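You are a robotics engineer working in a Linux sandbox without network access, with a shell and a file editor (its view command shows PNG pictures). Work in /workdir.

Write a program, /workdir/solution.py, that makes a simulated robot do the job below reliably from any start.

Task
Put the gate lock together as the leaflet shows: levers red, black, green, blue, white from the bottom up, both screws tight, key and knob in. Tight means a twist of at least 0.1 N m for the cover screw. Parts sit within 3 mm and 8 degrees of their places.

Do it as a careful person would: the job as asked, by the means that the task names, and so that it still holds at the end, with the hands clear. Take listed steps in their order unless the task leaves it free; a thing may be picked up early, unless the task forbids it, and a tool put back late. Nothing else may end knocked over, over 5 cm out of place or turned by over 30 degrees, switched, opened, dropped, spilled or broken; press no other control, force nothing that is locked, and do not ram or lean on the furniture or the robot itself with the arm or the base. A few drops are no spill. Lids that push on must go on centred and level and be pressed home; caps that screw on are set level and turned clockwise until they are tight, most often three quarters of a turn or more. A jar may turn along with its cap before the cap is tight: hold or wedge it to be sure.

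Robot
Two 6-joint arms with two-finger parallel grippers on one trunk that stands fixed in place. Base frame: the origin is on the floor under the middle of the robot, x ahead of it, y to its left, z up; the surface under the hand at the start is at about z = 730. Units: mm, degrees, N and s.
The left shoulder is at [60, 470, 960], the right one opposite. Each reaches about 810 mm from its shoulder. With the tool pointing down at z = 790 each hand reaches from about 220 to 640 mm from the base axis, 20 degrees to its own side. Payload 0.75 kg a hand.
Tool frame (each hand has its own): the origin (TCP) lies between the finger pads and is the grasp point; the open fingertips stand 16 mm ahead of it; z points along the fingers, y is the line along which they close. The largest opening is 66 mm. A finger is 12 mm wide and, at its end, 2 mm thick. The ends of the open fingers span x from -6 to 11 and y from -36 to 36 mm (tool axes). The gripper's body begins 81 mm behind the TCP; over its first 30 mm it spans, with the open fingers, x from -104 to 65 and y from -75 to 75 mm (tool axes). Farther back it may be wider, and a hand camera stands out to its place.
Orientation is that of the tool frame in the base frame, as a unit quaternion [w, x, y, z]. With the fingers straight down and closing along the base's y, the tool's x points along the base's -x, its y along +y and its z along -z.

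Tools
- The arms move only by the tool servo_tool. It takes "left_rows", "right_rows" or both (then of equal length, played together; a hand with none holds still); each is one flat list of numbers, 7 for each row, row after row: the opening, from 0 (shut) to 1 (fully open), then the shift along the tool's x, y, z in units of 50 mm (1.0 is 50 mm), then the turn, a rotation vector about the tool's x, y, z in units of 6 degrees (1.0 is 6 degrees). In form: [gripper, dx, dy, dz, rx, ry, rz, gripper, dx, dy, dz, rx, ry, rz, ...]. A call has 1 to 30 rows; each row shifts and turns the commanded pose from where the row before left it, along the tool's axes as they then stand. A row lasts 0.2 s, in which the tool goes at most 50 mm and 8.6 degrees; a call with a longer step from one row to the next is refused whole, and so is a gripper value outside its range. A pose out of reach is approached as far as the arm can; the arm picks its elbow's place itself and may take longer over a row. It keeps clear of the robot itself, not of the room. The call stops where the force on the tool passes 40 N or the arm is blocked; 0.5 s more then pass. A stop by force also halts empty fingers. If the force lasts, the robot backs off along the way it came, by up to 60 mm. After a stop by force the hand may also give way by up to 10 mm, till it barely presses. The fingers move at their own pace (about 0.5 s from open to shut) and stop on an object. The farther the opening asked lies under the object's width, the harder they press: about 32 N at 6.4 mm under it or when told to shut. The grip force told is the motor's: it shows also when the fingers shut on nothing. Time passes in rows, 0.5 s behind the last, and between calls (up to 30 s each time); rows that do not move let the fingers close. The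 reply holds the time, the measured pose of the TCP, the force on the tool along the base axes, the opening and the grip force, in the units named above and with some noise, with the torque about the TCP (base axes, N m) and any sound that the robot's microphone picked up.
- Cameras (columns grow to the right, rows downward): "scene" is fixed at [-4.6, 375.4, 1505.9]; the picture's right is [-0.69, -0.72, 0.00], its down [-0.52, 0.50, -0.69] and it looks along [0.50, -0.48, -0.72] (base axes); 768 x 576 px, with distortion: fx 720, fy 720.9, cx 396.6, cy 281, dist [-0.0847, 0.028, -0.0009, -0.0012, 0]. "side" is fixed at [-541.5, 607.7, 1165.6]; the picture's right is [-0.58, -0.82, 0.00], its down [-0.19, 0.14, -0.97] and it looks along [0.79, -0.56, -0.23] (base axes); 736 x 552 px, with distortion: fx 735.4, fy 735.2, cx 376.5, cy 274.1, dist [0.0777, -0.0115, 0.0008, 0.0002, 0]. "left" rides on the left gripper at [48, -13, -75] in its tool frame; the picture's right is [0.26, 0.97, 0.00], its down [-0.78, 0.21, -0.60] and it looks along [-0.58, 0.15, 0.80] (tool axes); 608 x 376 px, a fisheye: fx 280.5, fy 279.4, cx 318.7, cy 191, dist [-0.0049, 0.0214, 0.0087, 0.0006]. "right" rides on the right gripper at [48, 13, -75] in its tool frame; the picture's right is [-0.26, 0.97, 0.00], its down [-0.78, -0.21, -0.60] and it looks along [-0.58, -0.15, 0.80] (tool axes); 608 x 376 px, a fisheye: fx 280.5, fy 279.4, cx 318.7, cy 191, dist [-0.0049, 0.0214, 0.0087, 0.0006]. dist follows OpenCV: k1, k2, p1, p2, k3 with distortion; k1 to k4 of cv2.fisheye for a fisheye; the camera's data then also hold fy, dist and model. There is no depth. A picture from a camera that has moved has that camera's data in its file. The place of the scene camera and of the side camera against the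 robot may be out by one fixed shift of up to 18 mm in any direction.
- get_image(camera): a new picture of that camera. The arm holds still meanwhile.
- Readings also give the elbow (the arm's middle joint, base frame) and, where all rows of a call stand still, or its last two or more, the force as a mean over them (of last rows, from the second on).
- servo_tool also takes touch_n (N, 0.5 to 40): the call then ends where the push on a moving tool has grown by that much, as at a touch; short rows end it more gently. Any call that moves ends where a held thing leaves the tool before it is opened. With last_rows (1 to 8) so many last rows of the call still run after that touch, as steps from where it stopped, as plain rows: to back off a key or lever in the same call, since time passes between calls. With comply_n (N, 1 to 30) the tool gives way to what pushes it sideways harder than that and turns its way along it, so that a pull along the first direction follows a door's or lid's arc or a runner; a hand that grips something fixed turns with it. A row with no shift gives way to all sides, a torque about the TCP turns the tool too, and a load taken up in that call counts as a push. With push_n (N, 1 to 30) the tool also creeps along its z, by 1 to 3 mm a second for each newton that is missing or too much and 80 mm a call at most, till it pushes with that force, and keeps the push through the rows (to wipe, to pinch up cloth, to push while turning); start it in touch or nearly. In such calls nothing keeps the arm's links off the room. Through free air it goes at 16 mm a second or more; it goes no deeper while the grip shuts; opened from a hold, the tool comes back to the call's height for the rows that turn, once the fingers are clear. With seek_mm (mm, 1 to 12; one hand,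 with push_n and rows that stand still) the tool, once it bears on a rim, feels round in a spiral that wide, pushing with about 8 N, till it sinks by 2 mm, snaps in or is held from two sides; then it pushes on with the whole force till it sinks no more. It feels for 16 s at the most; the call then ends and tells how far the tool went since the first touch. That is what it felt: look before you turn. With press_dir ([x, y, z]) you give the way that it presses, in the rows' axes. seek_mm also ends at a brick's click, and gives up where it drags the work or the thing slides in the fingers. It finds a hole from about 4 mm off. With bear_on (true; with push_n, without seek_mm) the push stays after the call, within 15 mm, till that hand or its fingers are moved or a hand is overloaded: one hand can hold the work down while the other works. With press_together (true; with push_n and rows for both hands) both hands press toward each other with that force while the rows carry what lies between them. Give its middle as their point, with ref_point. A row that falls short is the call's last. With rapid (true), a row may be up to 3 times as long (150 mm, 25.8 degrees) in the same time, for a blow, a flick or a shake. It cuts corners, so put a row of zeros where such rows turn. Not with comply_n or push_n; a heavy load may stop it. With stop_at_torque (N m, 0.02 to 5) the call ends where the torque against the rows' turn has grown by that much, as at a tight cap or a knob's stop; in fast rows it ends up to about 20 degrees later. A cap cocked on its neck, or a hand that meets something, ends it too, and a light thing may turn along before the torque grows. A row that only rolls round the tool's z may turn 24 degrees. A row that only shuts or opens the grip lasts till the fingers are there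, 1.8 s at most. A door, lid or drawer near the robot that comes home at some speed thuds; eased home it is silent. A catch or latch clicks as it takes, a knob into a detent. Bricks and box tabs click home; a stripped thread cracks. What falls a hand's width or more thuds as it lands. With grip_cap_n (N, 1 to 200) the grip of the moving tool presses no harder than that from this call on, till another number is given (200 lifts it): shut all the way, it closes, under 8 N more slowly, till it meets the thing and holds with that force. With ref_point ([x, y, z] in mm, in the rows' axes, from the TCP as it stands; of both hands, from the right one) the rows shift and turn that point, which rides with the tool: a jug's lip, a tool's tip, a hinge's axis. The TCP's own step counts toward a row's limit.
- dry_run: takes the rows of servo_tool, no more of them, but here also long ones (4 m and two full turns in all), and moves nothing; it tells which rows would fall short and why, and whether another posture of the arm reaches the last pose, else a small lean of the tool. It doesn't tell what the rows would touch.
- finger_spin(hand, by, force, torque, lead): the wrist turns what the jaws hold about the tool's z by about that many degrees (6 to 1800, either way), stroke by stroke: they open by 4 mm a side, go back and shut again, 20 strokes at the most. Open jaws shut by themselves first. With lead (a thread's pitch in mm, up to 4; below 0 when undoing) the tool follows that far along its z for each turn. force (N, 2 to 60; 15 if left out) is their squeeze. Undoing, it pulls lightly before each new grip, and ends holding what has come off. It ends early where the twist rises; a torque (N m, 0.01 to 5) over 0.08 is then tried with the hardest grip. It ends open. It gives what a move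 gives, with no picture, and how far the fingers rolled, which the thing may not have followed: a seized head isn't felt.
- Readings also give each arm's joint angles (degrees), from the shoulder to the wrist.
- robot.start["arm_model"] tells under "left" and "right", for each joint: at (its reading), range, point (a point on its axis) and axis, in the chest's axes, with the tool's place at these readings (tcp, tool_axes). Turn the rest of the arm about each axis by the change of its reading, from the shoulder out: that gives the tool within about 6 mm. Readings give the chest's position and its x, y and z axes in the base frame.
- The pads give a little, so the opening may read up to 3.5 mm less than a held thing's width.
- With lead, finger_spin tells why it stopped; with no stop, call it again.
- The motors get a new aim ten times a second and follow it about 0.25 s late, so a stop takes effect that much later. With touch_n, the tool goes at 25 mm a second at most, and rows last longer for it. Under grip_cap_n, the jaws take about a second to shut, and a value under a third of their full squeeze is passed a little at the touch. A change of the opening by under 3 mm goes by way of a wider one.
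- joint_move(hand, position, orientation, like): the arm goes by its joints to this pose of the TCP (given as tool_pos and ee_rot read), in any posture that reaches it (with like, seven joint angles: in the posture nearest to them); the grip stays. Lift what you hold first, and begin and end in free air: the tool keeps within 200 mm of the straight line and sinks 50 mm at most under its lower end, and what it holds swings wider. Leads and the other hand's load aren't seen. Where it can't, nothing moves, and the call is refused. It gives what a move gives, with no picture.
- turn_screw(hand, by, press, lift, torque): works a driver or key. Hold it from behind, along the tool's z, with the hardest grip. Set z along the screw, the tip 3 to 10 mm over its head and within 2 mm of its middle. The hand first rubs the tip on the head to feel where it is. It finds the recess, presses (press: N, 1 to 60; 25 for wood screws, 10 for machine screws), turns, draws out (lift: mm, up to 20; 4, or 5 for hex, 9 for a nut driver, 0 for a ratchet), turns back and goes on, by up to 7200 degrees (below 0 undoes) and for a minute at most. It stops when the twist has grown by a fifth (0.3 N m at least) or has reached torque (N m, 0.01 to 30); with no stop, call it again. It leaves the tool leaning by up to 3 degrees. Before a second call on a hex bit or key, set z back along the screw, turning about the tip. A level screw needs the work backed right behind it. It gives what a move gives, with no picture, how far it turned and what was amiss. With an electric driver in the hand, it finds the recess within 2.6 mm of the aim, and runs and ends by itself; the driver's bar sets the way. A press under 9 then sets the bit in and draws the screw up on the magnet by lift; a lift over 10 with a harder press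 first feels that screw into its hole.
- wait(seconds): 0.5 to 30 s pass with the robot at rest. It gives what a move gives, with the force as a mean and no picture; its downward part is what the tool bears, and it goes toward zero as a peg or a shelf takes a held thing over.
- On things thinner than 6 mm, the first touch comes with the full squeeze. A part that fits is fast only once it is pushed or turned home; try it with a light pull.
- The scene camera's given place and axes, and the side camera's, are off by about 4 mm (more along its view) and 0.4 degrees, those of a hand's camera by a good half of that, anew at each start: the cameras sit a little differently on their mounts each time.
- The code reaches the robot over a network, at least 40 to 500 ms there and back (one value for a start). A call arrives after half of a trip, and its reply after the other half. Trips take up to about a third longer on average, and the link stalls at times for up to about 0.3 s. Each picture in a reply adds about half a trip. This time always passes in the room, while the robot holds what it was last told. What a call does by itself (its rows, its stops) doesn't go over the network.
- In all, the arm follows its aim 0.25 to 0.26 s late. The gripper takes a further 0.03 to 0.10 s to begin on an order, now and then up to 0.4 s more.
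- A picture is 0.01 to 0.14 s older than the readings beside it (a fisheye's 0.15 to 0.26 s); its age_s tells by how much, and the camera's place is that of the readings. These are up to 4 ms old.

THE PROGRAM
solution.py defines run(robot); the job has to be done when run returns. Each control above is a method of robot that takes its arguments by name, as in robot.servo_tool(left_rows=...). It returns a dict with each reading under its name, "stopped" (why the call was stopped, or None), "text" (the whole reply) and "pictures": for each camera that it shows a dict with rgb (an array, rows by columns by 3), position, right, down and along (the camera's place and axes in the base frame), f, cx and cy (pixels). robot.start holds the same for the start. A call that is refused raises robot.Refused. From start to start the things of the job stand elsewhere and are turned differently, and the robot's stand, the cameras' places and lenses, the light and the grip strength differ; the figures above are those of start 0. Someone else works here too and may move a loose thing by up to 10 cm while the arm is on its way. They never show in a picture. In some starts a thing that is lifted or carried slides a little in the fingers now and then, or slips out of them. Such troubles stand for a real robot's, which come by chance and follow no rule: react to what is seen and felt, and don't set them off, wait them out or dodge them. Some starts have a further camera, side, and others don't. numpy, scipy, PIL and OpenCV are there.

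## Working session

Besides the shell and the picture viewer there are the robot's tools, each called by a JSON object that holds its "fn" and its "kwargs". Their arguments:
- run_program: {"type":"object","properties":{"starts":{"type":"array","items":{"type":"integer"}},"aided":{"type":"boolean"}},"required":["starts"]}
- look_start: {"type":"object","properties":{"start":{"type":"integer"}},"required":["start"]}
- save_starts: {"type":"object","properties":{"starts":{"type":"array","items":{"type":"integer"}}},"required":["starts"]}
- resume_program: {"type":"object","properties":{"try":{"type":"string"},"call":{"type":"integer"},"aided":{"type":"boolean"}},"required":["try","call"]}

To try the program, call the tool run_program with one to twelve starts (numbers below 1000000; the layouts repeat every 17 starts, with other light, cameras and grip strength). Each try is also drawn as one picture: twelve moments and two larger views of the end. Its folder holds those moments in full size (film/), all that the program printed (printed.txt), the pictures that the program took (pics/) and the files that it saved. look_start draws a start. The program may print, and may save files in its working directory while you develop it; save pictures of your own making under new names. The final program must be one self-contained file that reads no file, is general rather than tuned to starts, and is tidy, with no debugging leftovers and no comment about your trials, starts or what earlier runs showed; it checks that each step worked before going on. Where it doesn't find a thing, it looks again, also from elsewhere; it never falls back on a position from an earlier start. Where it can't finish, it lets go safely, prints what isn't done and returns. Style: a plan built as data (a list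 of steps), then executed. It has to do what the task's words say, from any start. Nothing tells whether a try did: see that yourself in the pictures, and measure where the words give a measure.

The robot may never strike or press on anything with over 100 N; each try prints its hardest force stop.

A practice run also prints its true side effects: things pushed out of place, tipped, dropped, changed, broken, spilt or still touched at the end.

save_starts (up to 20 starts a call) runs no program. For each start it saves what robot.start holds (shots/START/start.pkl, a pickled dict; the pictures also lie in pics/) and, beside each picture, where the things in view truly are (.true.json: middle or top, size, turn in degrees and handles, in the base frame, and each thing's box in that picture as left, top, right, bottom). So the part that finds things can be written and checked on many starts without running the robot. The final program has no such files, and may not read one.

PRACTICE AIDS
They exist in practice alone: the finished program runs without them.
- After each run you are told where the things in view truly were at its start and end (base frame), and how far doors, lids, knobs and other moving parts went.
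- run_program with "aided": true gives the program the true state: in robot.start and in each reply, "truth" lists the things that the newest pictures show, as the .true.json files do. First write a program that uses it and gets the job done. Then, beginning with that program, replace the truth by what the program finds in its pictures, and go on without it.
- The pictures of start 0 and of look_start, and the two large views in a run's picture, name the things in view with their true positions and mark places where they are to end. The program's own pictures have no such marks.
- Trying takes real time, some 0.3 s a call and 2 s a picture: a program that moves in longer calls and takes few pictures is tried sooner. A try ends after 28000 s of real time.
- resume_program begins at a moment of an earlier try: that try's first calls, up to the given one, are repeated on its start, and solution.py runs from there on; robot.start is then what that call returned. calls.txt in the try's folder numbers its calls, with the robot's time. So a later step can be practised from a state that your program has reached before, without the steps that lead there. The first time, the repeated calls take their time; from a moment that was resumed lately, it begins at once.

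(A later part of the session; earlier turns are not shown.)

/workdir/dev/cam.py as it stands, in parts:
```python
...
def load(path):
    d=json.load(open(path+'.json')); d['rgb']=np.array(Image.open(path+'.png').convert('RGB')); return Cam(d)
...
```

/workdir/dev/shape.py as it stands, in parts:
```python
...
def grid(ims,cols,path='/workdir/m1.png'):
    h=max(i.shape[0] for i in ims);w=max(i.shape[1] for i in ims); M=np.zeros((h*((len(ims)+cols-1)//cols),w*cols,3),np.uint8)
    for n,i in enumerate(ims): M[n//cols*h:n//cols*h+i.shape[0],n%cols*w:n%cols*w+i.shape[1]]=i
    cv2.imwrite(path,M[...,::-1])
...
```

```bash
cd /workdir/dev; cat cam.py kin.py ex.py
```

```text
import numpy as np, cv2, json
from PIL import Image
class Cam:
    def __init__(s,d):
        s.p=np.array(d['position'],float)
        R=np.array([d['right'],d['down'],d['along']],float).T
        u,_,vt=np.linalg.svd(R); s.R=u@vt
        s.f=d['f']; s.fy=d.get('fy',s.f); s.cx=d['cx']; s.cy=d['cy']; s.k=np.array(d['dist'],float); s.fish=d['model']=='fisheye'
        s.rgb=d.get('rgb')
    def px(s,c):
        c=np.asarray(c,float)
        x,y,z=c[...,0],c[...,1],c[...,2]; k=s.k
        if s.fish:
            r=np.hypot(x,y)+1e-9; t=np.arctan2(r,z); t2=t*t
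            g=t*(1+t2*(k[0]+t2*(k[1]+t2*(k[2]+t2*k[3]))))/r
            u,v=x*g,y*g
        else:
            a,b=x/z,y/z; r2=a*a+b*b; g=1+r2*(k[0]+r2*(k[1]+r2*k[4]))
            u=a*g+2*k[2]*a*b+k[3]*(r2+2*a*a); v=b*g+k[2]*(r2+2*b*b)+2*k[3]*a*b
        return np.stack([u*s.f+s.cx,v*s.fy+s.cy],-1)
    def proj(s,P): return s.px((np.asarray(P,float)-s.p)@s.R)
    def cray(s,uv):
        uv=np.asarray(uv,float); u=(uv[...,0]-s.cx)/s.f; v=(uv[...,1]-s.cy)/s.fy; k=s.k
        if s.fish:
            r=np.hypot(u,v)+1e-9; t=r.copy()
            for _ in range(12):
                t2=t*t; t=t-(t*(1+t2*(k[0]+t2*(k[1]+t2*(k[2]+t2*k[3]))))-r)/(1+t2*(3*k[0]+t2*(5*k[1]+t2*(7*k[2]+9*t2*k[3]))))
            return np.stack([u/r*np.sin(t),v/r*np.sin(t),np.cos(t)],-1)
        a,b=u,v
        for _ in range(12):
            r2=a*a+b*b; g=1+r2*(k[0]+r2*(k[1]+r2*k[4]))
            a,b=(u-2*k[2]*a*b-k[3]*(r2+2*a*a))/g,(v-k[2]*(r2+2*b*b)-2*k[3]*a*b)/g
        d=np.stack([a,b,np.ones_like(a)],-1); return d/np.linalg.norm(d,axis=-1,keepdims=True)
    def ray(s,uv): return s.cray(uv)@s.R.T
    def onz(s,uv,z):
        d=s.ray(uv); return s.p+d*((z-s.p[2])/d[...,2])[...,None]
def load(path):
    d=json.load(open(path+'.json')); d['rgb']=np.array(Image.open(path+'.png').convert('RGB')); return Cam(d)
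def tri(obs):
    A=np.zeros((3,3));b=np.zeros(3)
    for c,uv in obs:
        d=c.ray(uv);M=np.eye(3)-np.outer(d,d);A+=M;b+=M@c.p
    return np.linalg.solve(A,b)
import numpy as np
from scipy.spatial.transform import Rotation as Rot
def rx(a): return Rot.from_euler('x',a,degrees=True).as_matrix()
def ry(a): return Rot.from_euler('y',a,degrees=True).as_matrix()
def rz(a): return Rot.from_euler('z',a,degrees=True).as_matrix()
L1,L2,L3,OFF=305.9,300.0,199.8,11.3
SH={'left':np.array([60.,470,960]),'right':np.array([60.,-470,960])}
DOWN=np.diag([-1.,1,-1])
def fk(h,j):
    s=1 if h=='right' else -1
    B=rz(s*j[0]); w=SH[h]+B@(L1*ry(j[1]+OFF)[:,2]+L2*ry(j[1]+j[3])[:,2])
    R=B@ry(j[1]+j[3])@rz(s*j[4])@ry(j[5])@rz(s*j[6])
    return w+L3*R[:,2],R
def ik(h,p,R):
    s=1 if h=='right' else -1
    w=np.asarray(p,float)-L3*R[:,2]-SH[h]; d=np.linalg.norm(w)
    if d>L1+L2: return None,d
    phi=np.degrees(np.arctan2(w[1],w[0])); a=np.degrees(np.arctan2(np.hypot(w[0],w[1]),w[2]))
    a1=a-np.degrees(np.arccos((L1*L1+d*d-L2*L2)/(2*L1*d))); a2=a+np.degrees(np.arccos((L2*L2+d*d-L1*L1)/(2*L2*d)))
    M=(rz(phi)@ry(a2)).T@R
    e=Rot.from_matrix(M).as_euler('ZYZ',degrees=True)
    return np.array([s*phi,a1-OFF,0,a2-a1+OFF,s*e[0],e[1],s*e[2]]),d
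def pose(r,h):
    q=r[h+'_ee_rot']; return np.array(r[h+'_tool_pos'],float), Rot.from_quat([q[1],q[2],q[3],q[0]]).as_matrix()
def quat(R):
    q=Rot.from_matrix(R).as_quat(); return [float(q[3]),float(q[0]),float(q[1]),float(q[2])]
def rows(p0,R0,p1,R1,g,step=40,ang=8):
    dr=Rot.from_matrix(R0.T@R1).as_rotvec(); n=int(max(1,np.ceil(np.linalg.norm(p1-p0)/step),np.ceil(np.degrees(np.linalg.norm(dr))/ang)))
    out=[]
    for i in range(n):
        Ri=R0@Rot.from_rotvec(dr*i/n).as_matrix()
        out+=[g]+list(Ri.T@((p1-p0)/n)/50)+list(np.degrees(dr/n)/6)
    return [float(x) for x in out]
if __name__=='__main__':
    import pickle
    for s in range(4):
        d=pickle.load(open(f'/workdir/shots/{s}/start.pkl','rb'))
        for h in SH:
            m=d['arm_model'][h]; p,R=fk(h,m['at']); P,Q=pose(d,h)
            print((p-P).round(1),(p-[0,0,960]-m['tcp']).round(1),np.degrees(Rot.from_matrix(R@Q.T).as_rotvec()).round(2),(ik(h,P,Q)[0]-m['at']).round(2))
from kin import *
import pickle
class Ex:
    def __init__(s,robot):
        s.robot=robot; s.r=robot.start; s.log=[]; s.g={'left':1,'right':1}
        s.T={}
        s.truth(robot.start)
    def truth(s,r):
        t=r.get('truth',[])
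        if isinstance(t,dict): t=t['things']
        for k in t: s.T[k['name']]=k
    def ok(s,h,p,R):
        j,d=ik(h,p,R)
        return j is not None and d<597 and abs(j[6])<168 and abs(j[4])<120 and 12<j[5]<122 and j[1]<68
    def go(s,h,p,R,lin=False,**kw):
        p=np.array(p,float)
        if not s.ok(h,p,R): print('unreach',h,p.round(),ik(h,p,R)); return False
        p0,R0=pose(s.r,h); j0=ik(h,p0,R0)[0]; j1=ik(h,p,R)[0]
        if lin: rw=rows(p0,R0,p,R,s.g[h])
        else:
            n=1
            while True:
                P=[(p0,R0)]
                for i in range(1,n+1):
                    q,Q=fk(h,j0+(j1-j0)*i/n); q[2]=p0[2]+(p[2]-p0[2])*i/n; P.append((q,Q))
                P[-1]=(p,R)
                rw=sum([rows(*a,*b,s.g[h],45,8.4) for a,b in zip(P,P[1:])],[])
                if len(rw)==7*n: break
                n+=1
        for i in range(0,len(rw),210):
            s.r=s.robot.servo_tool(**{h+'_rows':rw[i:i+210]},**kw)
        p1,R1=pose(s.r,h); e=p1-p
        if np.abs(e).max()>12 or s.r['stopped']: print(h,'err',e.round(1),np.degrees(Rot.from_matrix(R1@R.T).as_rotvec()).round(1),s.r['stopped'],s.r[h+'_force'],s.r[h+'_joint angles'])
        return True
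    def pic(s,h,tag=''):
        r=s.robot.get_image(camera=h); s.truth(r); s.log.append(dict(tag=tag,h=h,read={k:v for k,v in s.r.items() if k not in('pictures','truth')},pic=r['pictures'][h],truth=r.get('truth'))); return r
    def az(s,h,c): return np.degrees(np.arctan2(c[1]-SH[h][1],c[0]-SH[h][0]))
    def look(s,h,c,R,ztip,tag='',shift=(0,0,0)):
        al=R@[-.58,-.15 if h=='right' else .15,.8]
        c=np.array(c,float)
        off=R@[48,13 if h=='right' else -13,-75]
        low=min((R@[x,y,16])[2] for x in(-6,11) for y in(-36,36))
        z=ztip-low+off[2]
        p=c-al*(c[2]-z)/al[2]-off+shift
        if not s.ok(h,p,R): return False
        p0,R0=pose(s.r,h)
        s.go(h,p,R); s.pic(h,tag); return True
    def save(s): pickle.dump(s.log,open('log.pkl','wb'))
```

```bash
cd /workdir/dev; cat shape.py bundle.py models0.py
```

```text
import numpy as np, cv2
from scipy.spatial.transform import Rotation as Rot
def unit(v): return v/(np.linalg.norm(v,axis=-1,keepdims=True)+1e-12)
def circle(x,y,r,n=20):
    a=np.arange(n)*2*np.pi/n; r=r*(1+0.33*(np.pi/n)**2)
    return np.c_[x+r*np.cos(a),y+r*np.sin(a)]
def rect(x0,x1,y0,y1): return np.array([[x0,y0],[x1,y0],[x1,y1],[x0,y1]],float)
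def prism(poly,z0,z1):
    poly=np.asarray(poly,float); return np.array([np.c_[poly,np.full(len(poly),z)] for z in (z0,z1)])
def box(x0,x1,y0,y1,z0,z1): return prism(rect(x0,x1,y0,y1),z0,z1)
def lathe(prof,x=0,y=0,n=20): return np.array([np.c_[circle(x,y,r,n),np.full(n,z)] for r,z in prof])
def rod(x,y,r,z0,z1,n=16): return lathe([(r,z0),(r,z1)],x,y,n)
class Shape:
    """solids: (rings, kind, material); kind: solid, hole (through), pit (blind), mark"""
    def __init__(s,solids,step=2.0,counts=None):
        tri=[];tn=[];tw=[];E=[];tm=[]
        for si,(rings,kind,mat) in enumerate(solids):
            rings=np.asarray(rings,float); m,k=rings.shape[:2]; nx=np.roll(rings,-1,1)
            sg=1 if kind in('solid','mark') else -1
            side=unit(np.cross(nx[1:]-rings[:-1],rings[1:]-nx[:-1]))*sg
            c0,c1=rings[0].mean(0),rings[-1].mean(0)
            up=unit(np.cross(rings[-1]-c1,nx[-1]-c1).sum(0)); dn=-unit(np.cross(rings[0]-c0,nx[0]-c0).sum(0))
            if kind=='pit': dn=up
            nn=np.concatenate([np.tile(dn,(1,k,1)),side,np.tile(up,(1,k,1))])
            for i in range(m):
                if kind=='mark' and i==0: continue
                for j in range(k): E.append((rings[i,j],nx[i,j],nn[i,j] if kind!='mark' else up,nn[i+1,j],kind=='mark',si))
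            if kind=='mark': continue
            for i in range(m-1):
                for j in range(k):
                    E.append((rings[i,j],rings[i+1,j],side[i,j-1],side[i,j],False,si))
                    tri+=[(rings[i,j],nx[i,j],nx[i+1,j]),(rings[i,j],nx[i+1,j],rings[i+1,j])]; tn+=[side[i,j]]*2; tw+=[1,1]; tm+=[si]*2
            for i,nrm,w in((0,dn,-1 if kind=='hole' else 1),(-1,up,sg)):
                for j in range(1,k-1):
                    t=(rings[i,0],rings[i,j],rings[i,j+1]); a=np.cross(t[1]-t[0],t[2]-t[0])@up
                    if abs(a)>1e-6: tri.append(t); tn.append(nrm); tw.append(w*np.sign(a)); tm.append(si)
        s.tri=np.array(tri);s.tn=np.array(tn);s.tw=np.array(tw,np.float32);s.tm=np.array(tm);s.solids=solids
        A,B,N1,N2,mark,si=[np.array(x) for x in zip(*E)]
        ln=np.linalg.norm(B-A,axis=1)
        s.counts=np.maximum(1,np.round(ln/step)).astype(int) if counts is None else counts
        e=np.repeat(np.arange(len(A)),s.counts); f=np.concatenate([(np.arange(n)+.5)/n for n in s.counts])
        s.P=A[e]+(B-A)[e]*f[:,None]; s.T=unit(B-A)[e]; s.N1=N1[e]; s.N2=N2[e]; s.len=(ln/s.counts)[e]; s.si=si[e]
        s.sharp=((N1*N2).sum(1)<0.8)[e]|mark[e]
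    def hides(s,eye,P,gap=0.7):
        f=((eye-s.tri[:,0])*s.tn).sum(1)>0; t=s.tri[f]-eye
        c=np.cross(t,np.roll(t,-1,1)); det=(c[:,0]*t[:,2]).sum(1); c=(c*np.sign(det)[:,None,None]).astype(np.float32)
        d=P-eye; L=np.linalg.norm(d,axis=1,keepdims=True); d=(d*(1-gap/L)+1e-3*np.array([.31,.57,.13])).astype(np.float32)
        a,b,g=d@c[:,0].T,d@c[:,1].T,d@c[:,2].T
        return (((a>0)&(b>0)&(g>0)&(a+b+g>np.abs(det)))@s.tw[f])>0.5
    def seen(s,eye):
        v=unit(eye-s.P); a,b=(v*s.N1).sum(1),(v*s.N2).sum(1)
        i=np.flatnonzero(np.where(s.sharp,(a>0.03)|(b>0.03),a*b<0))
        q=s.P[i]+0.15*(s.N1[i]+s.N2[i])
        return i[~s.hides(eye,q)]
def T4(R=None,p=(0,0,0)):
    T=np.eye(4); T[:3,3]=p
    if R is not None: T[:3,:3]=R
    return T
def inv(T): return T4(T[:3,:3].T,-T[:3,:3].T@T[:3,3])
def app(T,P): return np.asarray(P,float)@T[:3,:3].T+T[:3,3]
def twist(x): return T4(Rot.from_rotvec(np.radians(x[3:])).as_matrix(),x[:3])
def untwist(T): return np.r_[T[:3,3],np.degrees(Rot.from_matrix(T[:3,:3]).as_rotvec())]
def prep(rgb): return cv2.GaussianBlur(np.sqrt(rgb.astype(np.float32)+6)*16,(0,0),0.6)
def sample(im,uv): return cv2.remap(im,uv[...,0].astype(np.float32),uv[...,1].astype(np.float32),cv2.INTER_LINEAR,borderMode=cv2.BORDER_REPLICATE)
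def outline(cam,T,sh,mask=None,others=()):
    """T: part in camera frame"""
    i=sh.seen(inv(T)[:3,3]); P=app(T,sh.P[i])
    for o,To in others:
        k=~o.hides(inv(To)[:3,3],app(inv(To),P)); i=i[k];P=P[k]
    u=cam.px(P); d=cam.px(P+0.2*sh.T[i]@T[:3,:3].T)-u; w=np.linalg.norm(d,axis=1)*5*sh.len[i]; t=unit(d)
    H,W=cam.rgb.shape[:2]
    k=(u[:,0]>3)&(u[:,0]<W-4)&(u[:,1]>3)&(u[:,1]<H-4)
    if mask is not None: k[k]=~mask[u[k,1].round().astype(int),u[k,0].round().astype(int)]
    return i[k],u[k],np.c_[t[k,1],-t[k,0]],np.minimum(w[k],4)
def edges(im,u,n,W,gmin=2.5):
    st=0.5; o=np.arange(-W-1.5,W+1.51,st); t=np.c_[-n[:,1],n[:,0]]
    uv=u[:,None]+n[:,None]*o[None,:,None]
    v=(sample(im,uv)+sample(im,uv+t[:,None])+sample(im,uv-t[:,None]))/3
    g=np.linalg.norm(v[:,2:]-v[:,:-2],axis=2)/1.732; o=o[1:-1]
    m=g[:,1:-1]; pk=(m>=g[:,2:])&(m>g[:,:-2])
    sc=pk*(m/(m+2*gmin))**2*np.exp(-0.5*(o[1:-1]/(0.6*W))**2)
    j=sc.argmax(1); r=np.arange(len(u)); a,b,c=g[r,j],g[r,j+1],g[r,j+2]
    off=o[j+1]+st*np.clip(0.5*(a-c)/(a-2*b+c-1e-6),-1,1)
    return off,(b*b/(b*b+gmin*gmin))*pk[r,j]*(b>0.5*gmin)
def jac(cam,T,P,n):
    c=app(T,P); u=cam.px(c)
    g=np.stack([((cam.px(c+e*0.01)-u)*n).sum(1)*100 for e in np.eye(3)],1)@T[:3,:3]
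    return np.c_[g,np.radians(np.cross(P,g))]
def fit(cam,im,T,sh,mask=None,sig=(30,30,30,8,8,8),Ws=(10,7,5,3,3,2,2),others=(),T0=None):
    T0=T if T0 is None else T0; Lp=np.diag(1/np.array(sig,float)**2)
    for W in Ws:
        i,u,n,l=outline(cam,T,sh,mask,others)
        if len(i)<8: return T,0,0,Lp
        off,q=edges(im,u,n,W); J=jac(cam,T,sh.P[i],n); x=np.zeros(6); e=untwist(inv(T0)@T)
        for c in (W*0.7,W*0.45,W*0.3):
            w=q*l/4/(1+((off-J@x)/c)**2)**2/(0.25*W)**2
            H=J.T@(J*w[:,None])+Lp; x=np.linalg.solve(H,J.T@(w*off)-Lp@e)
        T=T@twist(x)
    r=off-J@x; good=q*l*np.exp(-0.5*(r/0.6)**2)
    return T,good.sum()/l.sum(),good.sum(),H
def draw(cam,items,sc=2,mask=None,gamma=0.7,crop=None):
    im=(255*(cam.rgb/255.)**gamma).astype(np.uint8); im=cv2.resize(im,None,fx=sc,fy=sc,interpolation=cv2.INTER_CUBIC); U=[]
    for k,(sh,T) in enumerate(items):
        i,u,n,l=outline(cam,T,sh,mask); U.append(u)
        for p in (u+.5)*sc-.5: cv2.circle(im,(int(p[0]*16),int(p[1]*16)),12,[(0,255,0),(255,0,0),(0,200,255),(255,0,255)][k%4],-1,cv2.LINE_AA,4)
    if crop is not None:
        U=np.concatenate(U); c=(U.min(0)+U.max(0))/2*sc if len(U) else np.zeros(2); im=cv2.getRectSubPix(im,crop,(float(c[0]),float(c[1])))
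    return im
def grid(ims,cols,path='/workdir/m1.png'):
    h=max(i.shape[0] for i in ims);w=max(i.shape[1] for i in ims); M=np.zeros((h*((len(ims)+cols-1)//cols),w*cols,3),np.uint8)
    for n,i in enumerate(ims): M[n//cols*h:n//cols*h+i.shape[0],n%cols*w:n%cols*w+i.shape[1]]=i
    cv2.imwrite(path,M[...,::-1])
def response(im,gmin=3.0):
    """edge response per direction (12 bins), at three spreads"""
    gx=cv2.Sobel(im,cv2.CV_32F,1,0,scale=1/8); gy=cv2.Sobel(im,cv2.CV_32F,0,1,scale=1/8)
    xx,yy,xy=(gx*gx).mean(2),(gy*gy).mean(2),(gx*gy).mean(2)
    m=np.sqrt((xx-yy)**2+4*xy*xy); th=np.arctan2(2*xy,xx-yy); s=m/(m+gmin**2)
    E=np.stack([s*np.maximum(0,np.cos(th-k*np.pi/6))**2 for k in range(12)]).astype(np.float32)
    out=[]
    for r in (4,2,0):
        k=cv2.getStructuringElement(cv2.MORPH_ELLIPSE,(r+1,r+1))
        out.append(np.stack([cv2.GaussianBlur(cv2.dilate(e,k),(0,0),0.5+r*0.5) for e in E]))
    return out
def search(cam,im,E,T,sh,mask,sig,n=3000,keep=4,rng=np.random.default_rng(0),others=(),fsig=None):
    sig=np.array(sig,float); i,u,nn,l=outline(cam,T,sh,mask,others)
    if len(i)<8: return T,0,0,None
    k=rng.permutation(len(i))[:160]; i,u,nn,l=i[k],u[k],nn[k],l[k]
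    Ju=jac(cam,T,sh.P[i],np.array([1.,0])); Jv=jac(cam,T,sh.P[i],np.array([0,1.]))
    b=np.round(np.arctan2(nn[:,1],nn[:,0])*12/np.pi).astype(int)%12; H,W=im.shape[:2]
    def score(X,e):
        U=np.clip(u[:,0]+X@Ju.T+.5,0,W-1).astype(int); V=np.clip(u[:,1]+X@Jv.T+.5,0,H-1).astype(int)
        return e[b,V,U]@l/l.sum()-0.004*((X/sig)**2).sum(1)
    Jn=Ju*nn[:,:1]+Jv*nn[:,1:]; G=Jn.T@Jn/len(l)
    X=rng.normal(size=(n,6))*sig; X=X[np.argsort(-score(X,E[0]))[:40]]
    for e,px in((E[0],3),(E[0],2),(E[1],1.5),(E[1],1),(E[2],0.6)):
        C=np.linalg.cholesky(np.linalg.inv(G*3/px**2+np.diag(2/sig**2)))
        Y=X[:,None]+rng.normal(size=(len(X),40,6))@C.T; Y[:,0]=X
        s=score(Y.reshape(-1,6),e).reshape(len(X),-1); X=Y[np.arange(len(X)),s.argmax(1)][np.argsort(-s.max(1))]
    pick=[]
    for x in X:
        if all((x-y)@G@(x-y)>2 for y in pick): pick.append(x)
    res=[fit(cam,im,T@twist(x),sh,mask,sig if fsig is None else fsig,(4,3,2,2),others,T0=T) for x in pick[:keep]]
    return max(res,key=lambda r:r[1])
from shape import *; from cam import *; from kin import *
import pickle
def bundle(make,par,free,views,Ws=(4,3,3,2,2,2,1.5,1.5),step=1.5,psig=(20,20,20,5,5,5),prior=3.0,verbose=True):
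    """views: list of dict(cam,im,T,mask,[sig],[T0])"""
    par=dict(par); n=len(free); p0=np.array([par[k] for k in free],float)
    for v in views: v.setdefault('T0',v['T'].copy())
    for W in Ws:
        sh=Shape(make(**par),step); D=[(Shape(make(**{**par,k:par[k]+0.02}),counts=sh.counts).P-sh.P)/0.02 for k in free]
        data=[]
        for v in views:
            i,u,nn,l=outline(v['cam'],v['T'],sh,v['mask'],v.get('others',()))
            if len(i)<5: data.append(None); continue
            off,q=edges(v['im'],u,nn,W); J=jac(v['cam'],v['T'],sh.P[i],nn)
            Js=np.stack([(d[i]*J[:,:3]).sum(1) for d in D],1) if n else np.zeros((len(i),0))
            data.append((off,q*l/4,J,Js,l))
        N=n+6*len(views); x=np.zeros(N)
        for c in (0.7*W,0.5*W,0.35*W):
            H=np.zeros((N,N)); b=np.zeros(N); H[:n,:n]+=np.eye(n)/prior**2; b[:n]-=(np.array([par[k] for k in free])-p0)/prior**2
            for m,(v,d) in enumerate(zip(views,data)):
                ix=np.r_[np.arange(n),n+6*m+np.arange(6)]; Lp=np.diag(1/np.array(v.get('sig',psig),float)**2)
                H[np.ix_(ix[n:],ix[n:])]+=Lp; b[ix[n:]]-=Lp@untwist(inv(v['T0'])@v['T'])
                if d is None: continue
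                off,q,J,Js,l=d; A=np.c_[Js,J]; r=off-A@x[ix]; w=q/(1+(r/c)**2)**2/(0.25*W)**2
                H[np.ix_(ix,ix)]+=A.T@(A*w[:,None]); b[ix]+=A.T@(w*off)
                v['score']=(4*q*np.exp(-.5*(r/.6)**2)).sum()/l.sum()
            x=np.linalg.solve(H,b)
        for k,d in zip(free,x): par[k]+=d
        for m,v in enumerate(views): v['T']=v['T']@twist(x[n+6*m:n+6*m+6])
    sd=np.sqrt(np.diag(np.linalg.inv(H)))[:n]
    if verbose:
        print(', '.join(f'{k}={par[k]:.2f}'+(f'(~{s:.1f})' if s>0.15 else '') for k,s in zip(free,sd))); print('scores',[round(float(v.get('score',0)),2) for v in views])
    return par,Shape(make(**par),step)
def view(l,T,mask):
    c=Cam(l['pic']); return dict(cam=c,im=prep(c.rgb),T=T,mask=mask[l['h']],l=l)
MASK=pickle.load(open('/workdir/dev/openmask.pkl','rb'))
from shape import *
def case():
    wall=[(85,-60),(85,-16),(81,-16),(81,-56),(-81,-56),(-81,56),(81,56),(81,54.6),(85,54.6),(85,60),(-85,60),(-85,-60)]
    S=[(prism(wall,0,28.8),'solid'),(box(-81,85,-56,56,0,4),'solid'),(box(81,85,12,35,4,28.8),'solid'),
       (rod(-68,43,7.6,4,29),'solid'),(rod(-68,43,2.6,12,29,12),'pit'),(rod(66,-43,7.6,4,29),'solid'),(rod(66,-43,2.6,12,29,12),'pit'),
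       (lathe([(3.9,4),(3.9,35),(2.7,37)],-40,-2,16),'solid'),(rod(1.5,-36,1.9,4,27,12),'solid'),(lathe([(3,4),(3,34.5),(1.8,36.5)],66,23,12),'solid'),(rod(-17.5,32,12,0.6,4,24),'pit'),
       (box(-48,-44.7,24.4,55.5,4,14),'solid'),(box(10.5,30,41.7,44.8,4,14),'solid')]
    return [(*s,'d') for s in S]
```

```bash
cd /workdir/dev; cat t5.py t6.py showidx.py; cat ../solution.py; cat ../shots/2/pics/000_scene.true.json | head -c 3500
```

```text
from bundle import *; from models0 import *
from scipy.optimize import least_squares
L=pickle.load(open('../runs/004_start2/log.pkl','rb')); D=pickle.load(open('caseD.pkl','rb'))
h='right'
rows_=[]
for k,T,H in D:
    l=L[k]; c=Cam(l['pic']); p,R=pose(l['read'],h); j=np.array(l['read'][h+'_joint angles'])
    rows_.append((k,T,np.linalg.cholesky(np.linalg.inv(np.linalg.inv(H)+np.diag([.1,.1,.1,.1,.1,.1])**2)).T,T4(c.R,c.p),j,T4(R,p)))
M=[untwist(inv(r[5])@r[3]) for r in rows_]; print('mount',np.mean(M,0).round(2),np.std(M,0).round(2))
Mt=inv(rows_[0][5])@rows_[0][3]
def grav(j):
    # height of forearm, hand centre derivative by joints
    def z(j):
        p,R=fk(h,j); w=p-200*R[:,2]; return np.array([(p-110*R[:,2]+R[:,0]*10)[2],w[2]])
    return np.array([(z(j+e*.01)-z(j))/.01 for e in np.eye(7)])
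G=[grav(r[4]) for r in rows_]
def res(x,mode,raw=False):
    out=[]
    W=T4(rz(-85+x[12]),[452+x[13],-247+x[14],730])
    for (k,T,Lw,Tc,j,Tt),g in zip(rows_,G):
        d=np.zeros(7); d[[0,1,3,4,5,6]]=x[:6]
        if mode>0: d[[1,3,4,5]]+=x[15:19]*g[[1,3,4,5],0]/5
        if mode>1: d[[1,3,4,5]]+=x[19:23]*np.tanh(g[[1,3,4,5],0]*5)
        p,R=fk(h,j+d); p0,R0=fk(h,j)
        C=T4(R,p)@inv(T4(R0,p0))@Tc@twist(x[6:12])
        if mode>2: C=twist(np.r_[x[23:26],0,0,0])@T4(None,SH[h])@twist(np.r_[0,0,0,x[26:29]])@T4(None,-SH[h])@C
        e=untwist(inv(T)@inv(C)@W); out.append(e if raw else Lw@e)
    if raw: return np.array(out)
    return np.r_[np.concatenate(out),x[:6]/3,x[6:9]/2,x[9:12]/.3,x[12:15]/.3,x[15:]/2]
for mode,n in((0,15),(1,19),(2,23),(3,29)):
    r=least_squares(res,np.zeros(n),args=(mode,),loss='soft_l1'); e=res(r.x,mode,True)
    print(mode,round(r.cost),r.x.round(2),'\n   rms',(1.48*np.median(np.abs(e),0)).round(2),np.abs(e).max(0).round(1))
from rect import *
def bolt(x1,w,tw,tt,hh,s0,s1,sw,px,py,pa,pb,ph):
    return [(box(x1,78,-w,w,0,hh),'solid','s'),(box(-78,x1,-tw,tw,0,tt),'solid','s'),(box(s0,s1,-sw,sw,0,tt),'hole','s'),(box(px-pa,px+pa,py-pb,py+pb,tt,ph),'solid','s')]
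pb=dict(x1=22,w=13,tw=12,tt=4,hh=24,s0=-74,s1=-47,sw=4.7,px=-18,py=0,pa=2.5,pb=2.5,ph=25)
def latch(x1,y0,y1,hh,xb,zb,b0,b1,bh,f1,f0,fh):
    head=prism([(x1,0),(72,0),(72,zb),(xb,hh),(x1,hh)],-y1,-y0)[...,[0,2,1]]*[1,-1,1]
    return [(head,'solid','s'),(box(-72,x1,b0,b1,0,bh),'solid','s'),(box(-72,f1,f0,b0,0,fh),'solid','s')]
pl=dict(x1=29,y0=-2,y1=16,hh=24,xb=57,zb=5,b0=8.5,b1=16,bh=10,f1=-64,f0=-16,fh=20)
def cover(t,cx,cy,cr,ch,c2,c3,hr,ax,ay,ar,bx,by,px,py,pr,lx,ly,lr,kx,ky,kr,kw,kl):
    a0=np.arcsin(kw/kr); a=np.linspace(-np.pi/2+a0,1.5*np.pi-a0,16)
    kh=np.r_[np.c_[kx+kr*np.cos(a),ky+kr*np.sin(a)],[(kx-kw,kl),(kx+kw,kl)]]
    return [(box(-85,85,-60,60,0,t),'solid','d'),(lathe([(cr,t),(cr,c2),(c3,ch)],cx,cy,24),'solid','b'),(rod(cx,cy,hr,0,ch),'hole','b'),(rod(ax,ay,ar,0,t,12),'hole','d'),(rod(bx,by,ar,0,t,12),'hole','d'),(rod(px,py,pr,0,t,12),'hole','d'),(rod(lx,ly,lr,0,t,12),'hole','d'),(prism(kh,0,t),'hole','d')]
pc=dict(t=3,cx=-18,cy=32,cr=16,ch=15,c2=12,c3=13,hr=6,ax=-68,ay=43,ar=3.3,bx=66,by=-43,px=-40,py=-2,pr=4.5,lx=66,ly=23,lr=3.5,kx=2,ky=-36,kr=5.8,kw=3,kl=-53)
ims=[]
for make,par,W,ks,show in((bolt,pb,Wb,range(26,49),(29,34,32)),(latch,pl,Wl,range(26,49),(42,44,46)),(cover,pc,Wc,range(13,39),(15,19,22))):
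    sh=Shape(make(**par),2); V=[]
    for k in ks:
        v=view(L[k],inv(calcam(L[k]))@W,MASK); v['k']=k
        if outline(v['cam'],v['T'],sh,v['mask'])[3].sum()<400: continue
        v['T0']=v['T']; v['sig']=(2,2,1,.5,.5,1)
        v['T'],s,_,_=search(v['cam'],v['im'],response(v['im']),v['T'],sh,v['mask'],v['sig'],n=500); V.append(v)
    par,sh=bundle(make,par,list(par),V,Ws=(6,5,4,3,3,2,2,2,1.5,1.5))
    print(np.median([untwist(inv(v['T0'])@v['T']) for v in V],0).round(2))
    ims+=[draw(v['cam'],[(sh,v['T'])],2,v['mask'],crop=(600,440),gamma=0.7) for v in V if v['k'] in show]
grid(ims,3)
import sys,pickle,numpy as np
from PIL import Image, ImageDraw
L=pickle.load(open(sys.argv[1]+'/log.pkl','rb'))
if len(sys.argv)==2:
    import itertools
    for t,g in itertools.groupby(enumerate(L),lambda x:x[1]['tag']):
        g=list(g); print(t,g[0][0],g[-1][0],end='; ')
    sys.exit()
idx=[int(k) for k in sys.argv[2].split(',')]
cols=int(sys.argv[3]); sc=float(sys.argv[4]); crop=[int(k) for k in sys.argv[5].split(',')] if len(sys.argv)>5 else [0,0,608,376]
w,h=int((crop[2]-crop[0])*sc),int((crop[3]-crop[1])*sc)
M=Image.new('RGB',(w*cols,h*((len(idx)+cols-1)//cols)))
for n,i in enumerate(idx):
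    im=Image.fromarray(L[i]['pic']['rgb']).crop(crop).resize((w,h),Image.LANCZOS); ImageDraw.Draw(im).text((3,3),str(i)+' '+L[i]['tag'],fill=(255,255,0)); M.paste(im,((n%cols)*w,(n//cols)*h))
M.save('/workdir/m1.png')
import sys,time; sys.path.insert(0,'/workdir/dev')
from ex import *
def run(robot):
    e=Ex(robot)
    e.go('left',[480,380,860],rz(-10)@ry(20)@DOWN); e.go('right',[480,-640,860],rz(-20)@ry(20)@DOWN)
    for g in (1,.8,.6,.4,.2,0):
        e.g={'left':g,'right':g}
        e.r=robot.servo_tool(left_rows=[g,0,0,0,0,0,0]*3,right_rows=[g,0,0,0,0,0,0]*3); print(g,e.r['left_width'],e.r['right_width'],e.r['left_finger_force'],e.r['time'])
        e.pic('left','finger'); e.pic('right','finger')
    e.g={'left':1,'right':.45}
    e.go('right',[400,-300,950],DOWN); e.go('right',[370,-30,900],DOWN)
    e.go('left',[370,250,950],rz(-90)@ry(-20)@DOWN)
    e.go('left',[370,110,915],rz(-90)@ry(-40)@DOWN); e.pic('left','other')
    for yaw in (45,90,135,180):
        e.go('right',[370,-30,900],rz(yaw)@DOWN); e.pic('left','other')
    e.save()
{"time_s": 0.0, "things": [{"name": "lock case", "centre": [452.0, -247.0, 748.0], "size": [170.0, 120.0, 37.0], "yaw": -85.0, "tilt": 0, "foot_top_z": [730.0, 767.0], "box": [326, 191, 432, 298]}, {"name": "dead bolt", "centre": [414.0, -476.0, 742.0], "size": [156.0, 26.0, 25.0], "yaw": -87.0, "tilt": 0, "foot_top_z": [730.0, 755.0], "box": [325, 114, 371, 181]}, {"name": "brass ward ring", "centre": [482.0, -25.0, 734.0], "size": [19.0, 19.0, 9.0], "yaw": 95.0, "tilt": 0, "foot_top_z": [730.0, 739.0], "box": [411, 352, 423, 364]}, {"name": "red-marked lock lever", "centre": [499.0, 45.0, 746.0], "size": [77.0, 36.0, 4.0], "yaw": -92.0, "tilt": 0, "foot_top_z": [744.0, 748.0], "box": [407, 374, 445, 425]}, {"name": "black-marked lock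 lever", "centre": [345.0, 51.0, 746.0], "size": [77.0, 32.0, 4.0], "yaw": -92.0, "tilt": 0, "foot_top_z": [744.0, 748.0], "box": [495, 338, 534, 387]}, {"name": "green-marked lock lever", "centre": [552.0, 43.0, 746.0], "size": [77.0, 34.0, 4.0], "yaw": -92.0, "tilt": 0, "foot_top_z": [744.0, 748.0], "box": [377, 386, 414, 438]}, {"name": "blue-marked lock lever", "centre": [396.0, 49.0, 746.0], "size": [77.0, 33.0, 4.0], "yaw": -92.0, "tilt": 0, "foot_top_z": [744.0, 748.0], "box": [466, 349, 505, 399]}, {"name": "white-marked lock lever", "centre": [446.0, 47.0, 746.0], "size": [77.0, 38.0, 4.0], "yaw": -92.0, "tilt": 0, "foot_top_z": [744.0, 748.0], "box": [437, 361, 475, 412]}, {"name": "bevelled latch", "centre": [331.0, -428.0, 742.0], "size": [144.0, 32.0, 24.0], "yaw": -70.0, "tilt": 0, "foot_top_z": [730.0, 754.0], "box": [379, 144, 428, 179]}, {"name": "brass follower", "centre": [580.0, 161.0, 743.0], "size": [27.0, 22.0, 25.0], "yaw": 154.0, "tilt": 0, "foot_top_z": [730.0, 755.0], "box": [403, 484, 422, 500]}, {"name": "lock cover plate", "centre": [541.0, -464.0, 751.0], "size": [170.0, 120.0, 15.0], "yaw": 89.0, "tilt": 0, "foot_top_z": [744.0, 759.0], "box": [246, 132, 334, 216]}, {"name": "gate key", "centre": [575.0, -180.0, 779.0], "size": [10.0, 36.0, 86.0], "yaw": -90.0, "tilt": 0, "foot_top_z": [736.0, 822.0], "box": [313, 275, 335, 299]}, {"name": "brass door knob", "centre": [469.0, -94.0, 767.0], "size": [46.0, 46.0, 75.0], "yaw": 91.0, "tilt": 0, "foot_top_z": [730.0, 805.0], "box": [392, 292, 421, 323]}, {"name": "cover screw", "centre": [300.0, 173.0, 742.0], "size": [11.0, 11.0, 24.0], "yaw": -153.0, "tilt": 0, "foot_top_z": [730.0, 754.0], "box": [574, 412, 584, 421]}, {"name": "cover screw", "centre": [652.0, -315.0, 742.0], "size": [11.0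, 11.0, 24.0], "yaw": -19.0, "tilt": 0, "foot_top_z": [730.0, 754.0], "box": [255, 249, 262, 259]}, {"name": "cross screwdriver", "centre": [319.0, -235.0, 745.0], "size": [204.0, 34.0, 31.0], "yaw": -99.0, "tilt": 0, "foot_top_z": [730.0, 761.0], "handles": [[328.0, -179.0, 745.0]], "box": [429, 181, 473, 271]}]}
```

View /workdir/start0/pics/000_scene.png

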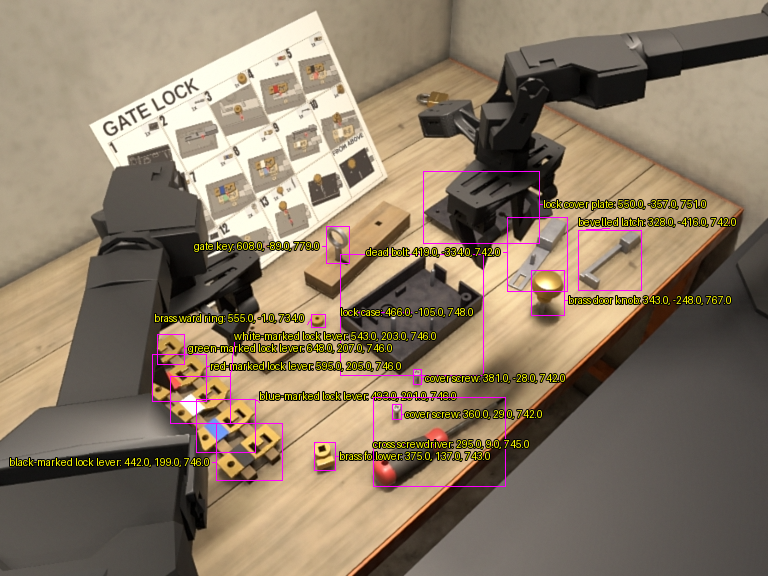

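```bash
cd /workdir; python3 - <<'E'
import sys; sys.path.insert(0,'dev')
from bundle import *
L=pickle.load(open('runs/009_start2/log.pkl','rb'))
ims=[]
for k in (0,4,8,10):
    im=(255*(L[k]['pic']['rgb']/255.)**0.5).astype(np.uint8)
    ims.append(cv2.resize(im,None,fx=1.5,fy=1.5,interpolation=cv2.INTER_CUBIC))
grid(ims,2)
ims=[]
for k in (12,13,14,15,16):
    im=(255*(L[k]['pic']['rgb']/255.)**0.5).astype(np.uint8)
    ims.append(cv2.resize(im[:250,150:480],None,fx=2,fy=2,interpolation=cv2.INTER_CUBIC))
grid(ims,3,'/workdir/m2.png')
E
```

```text
(no output)
```

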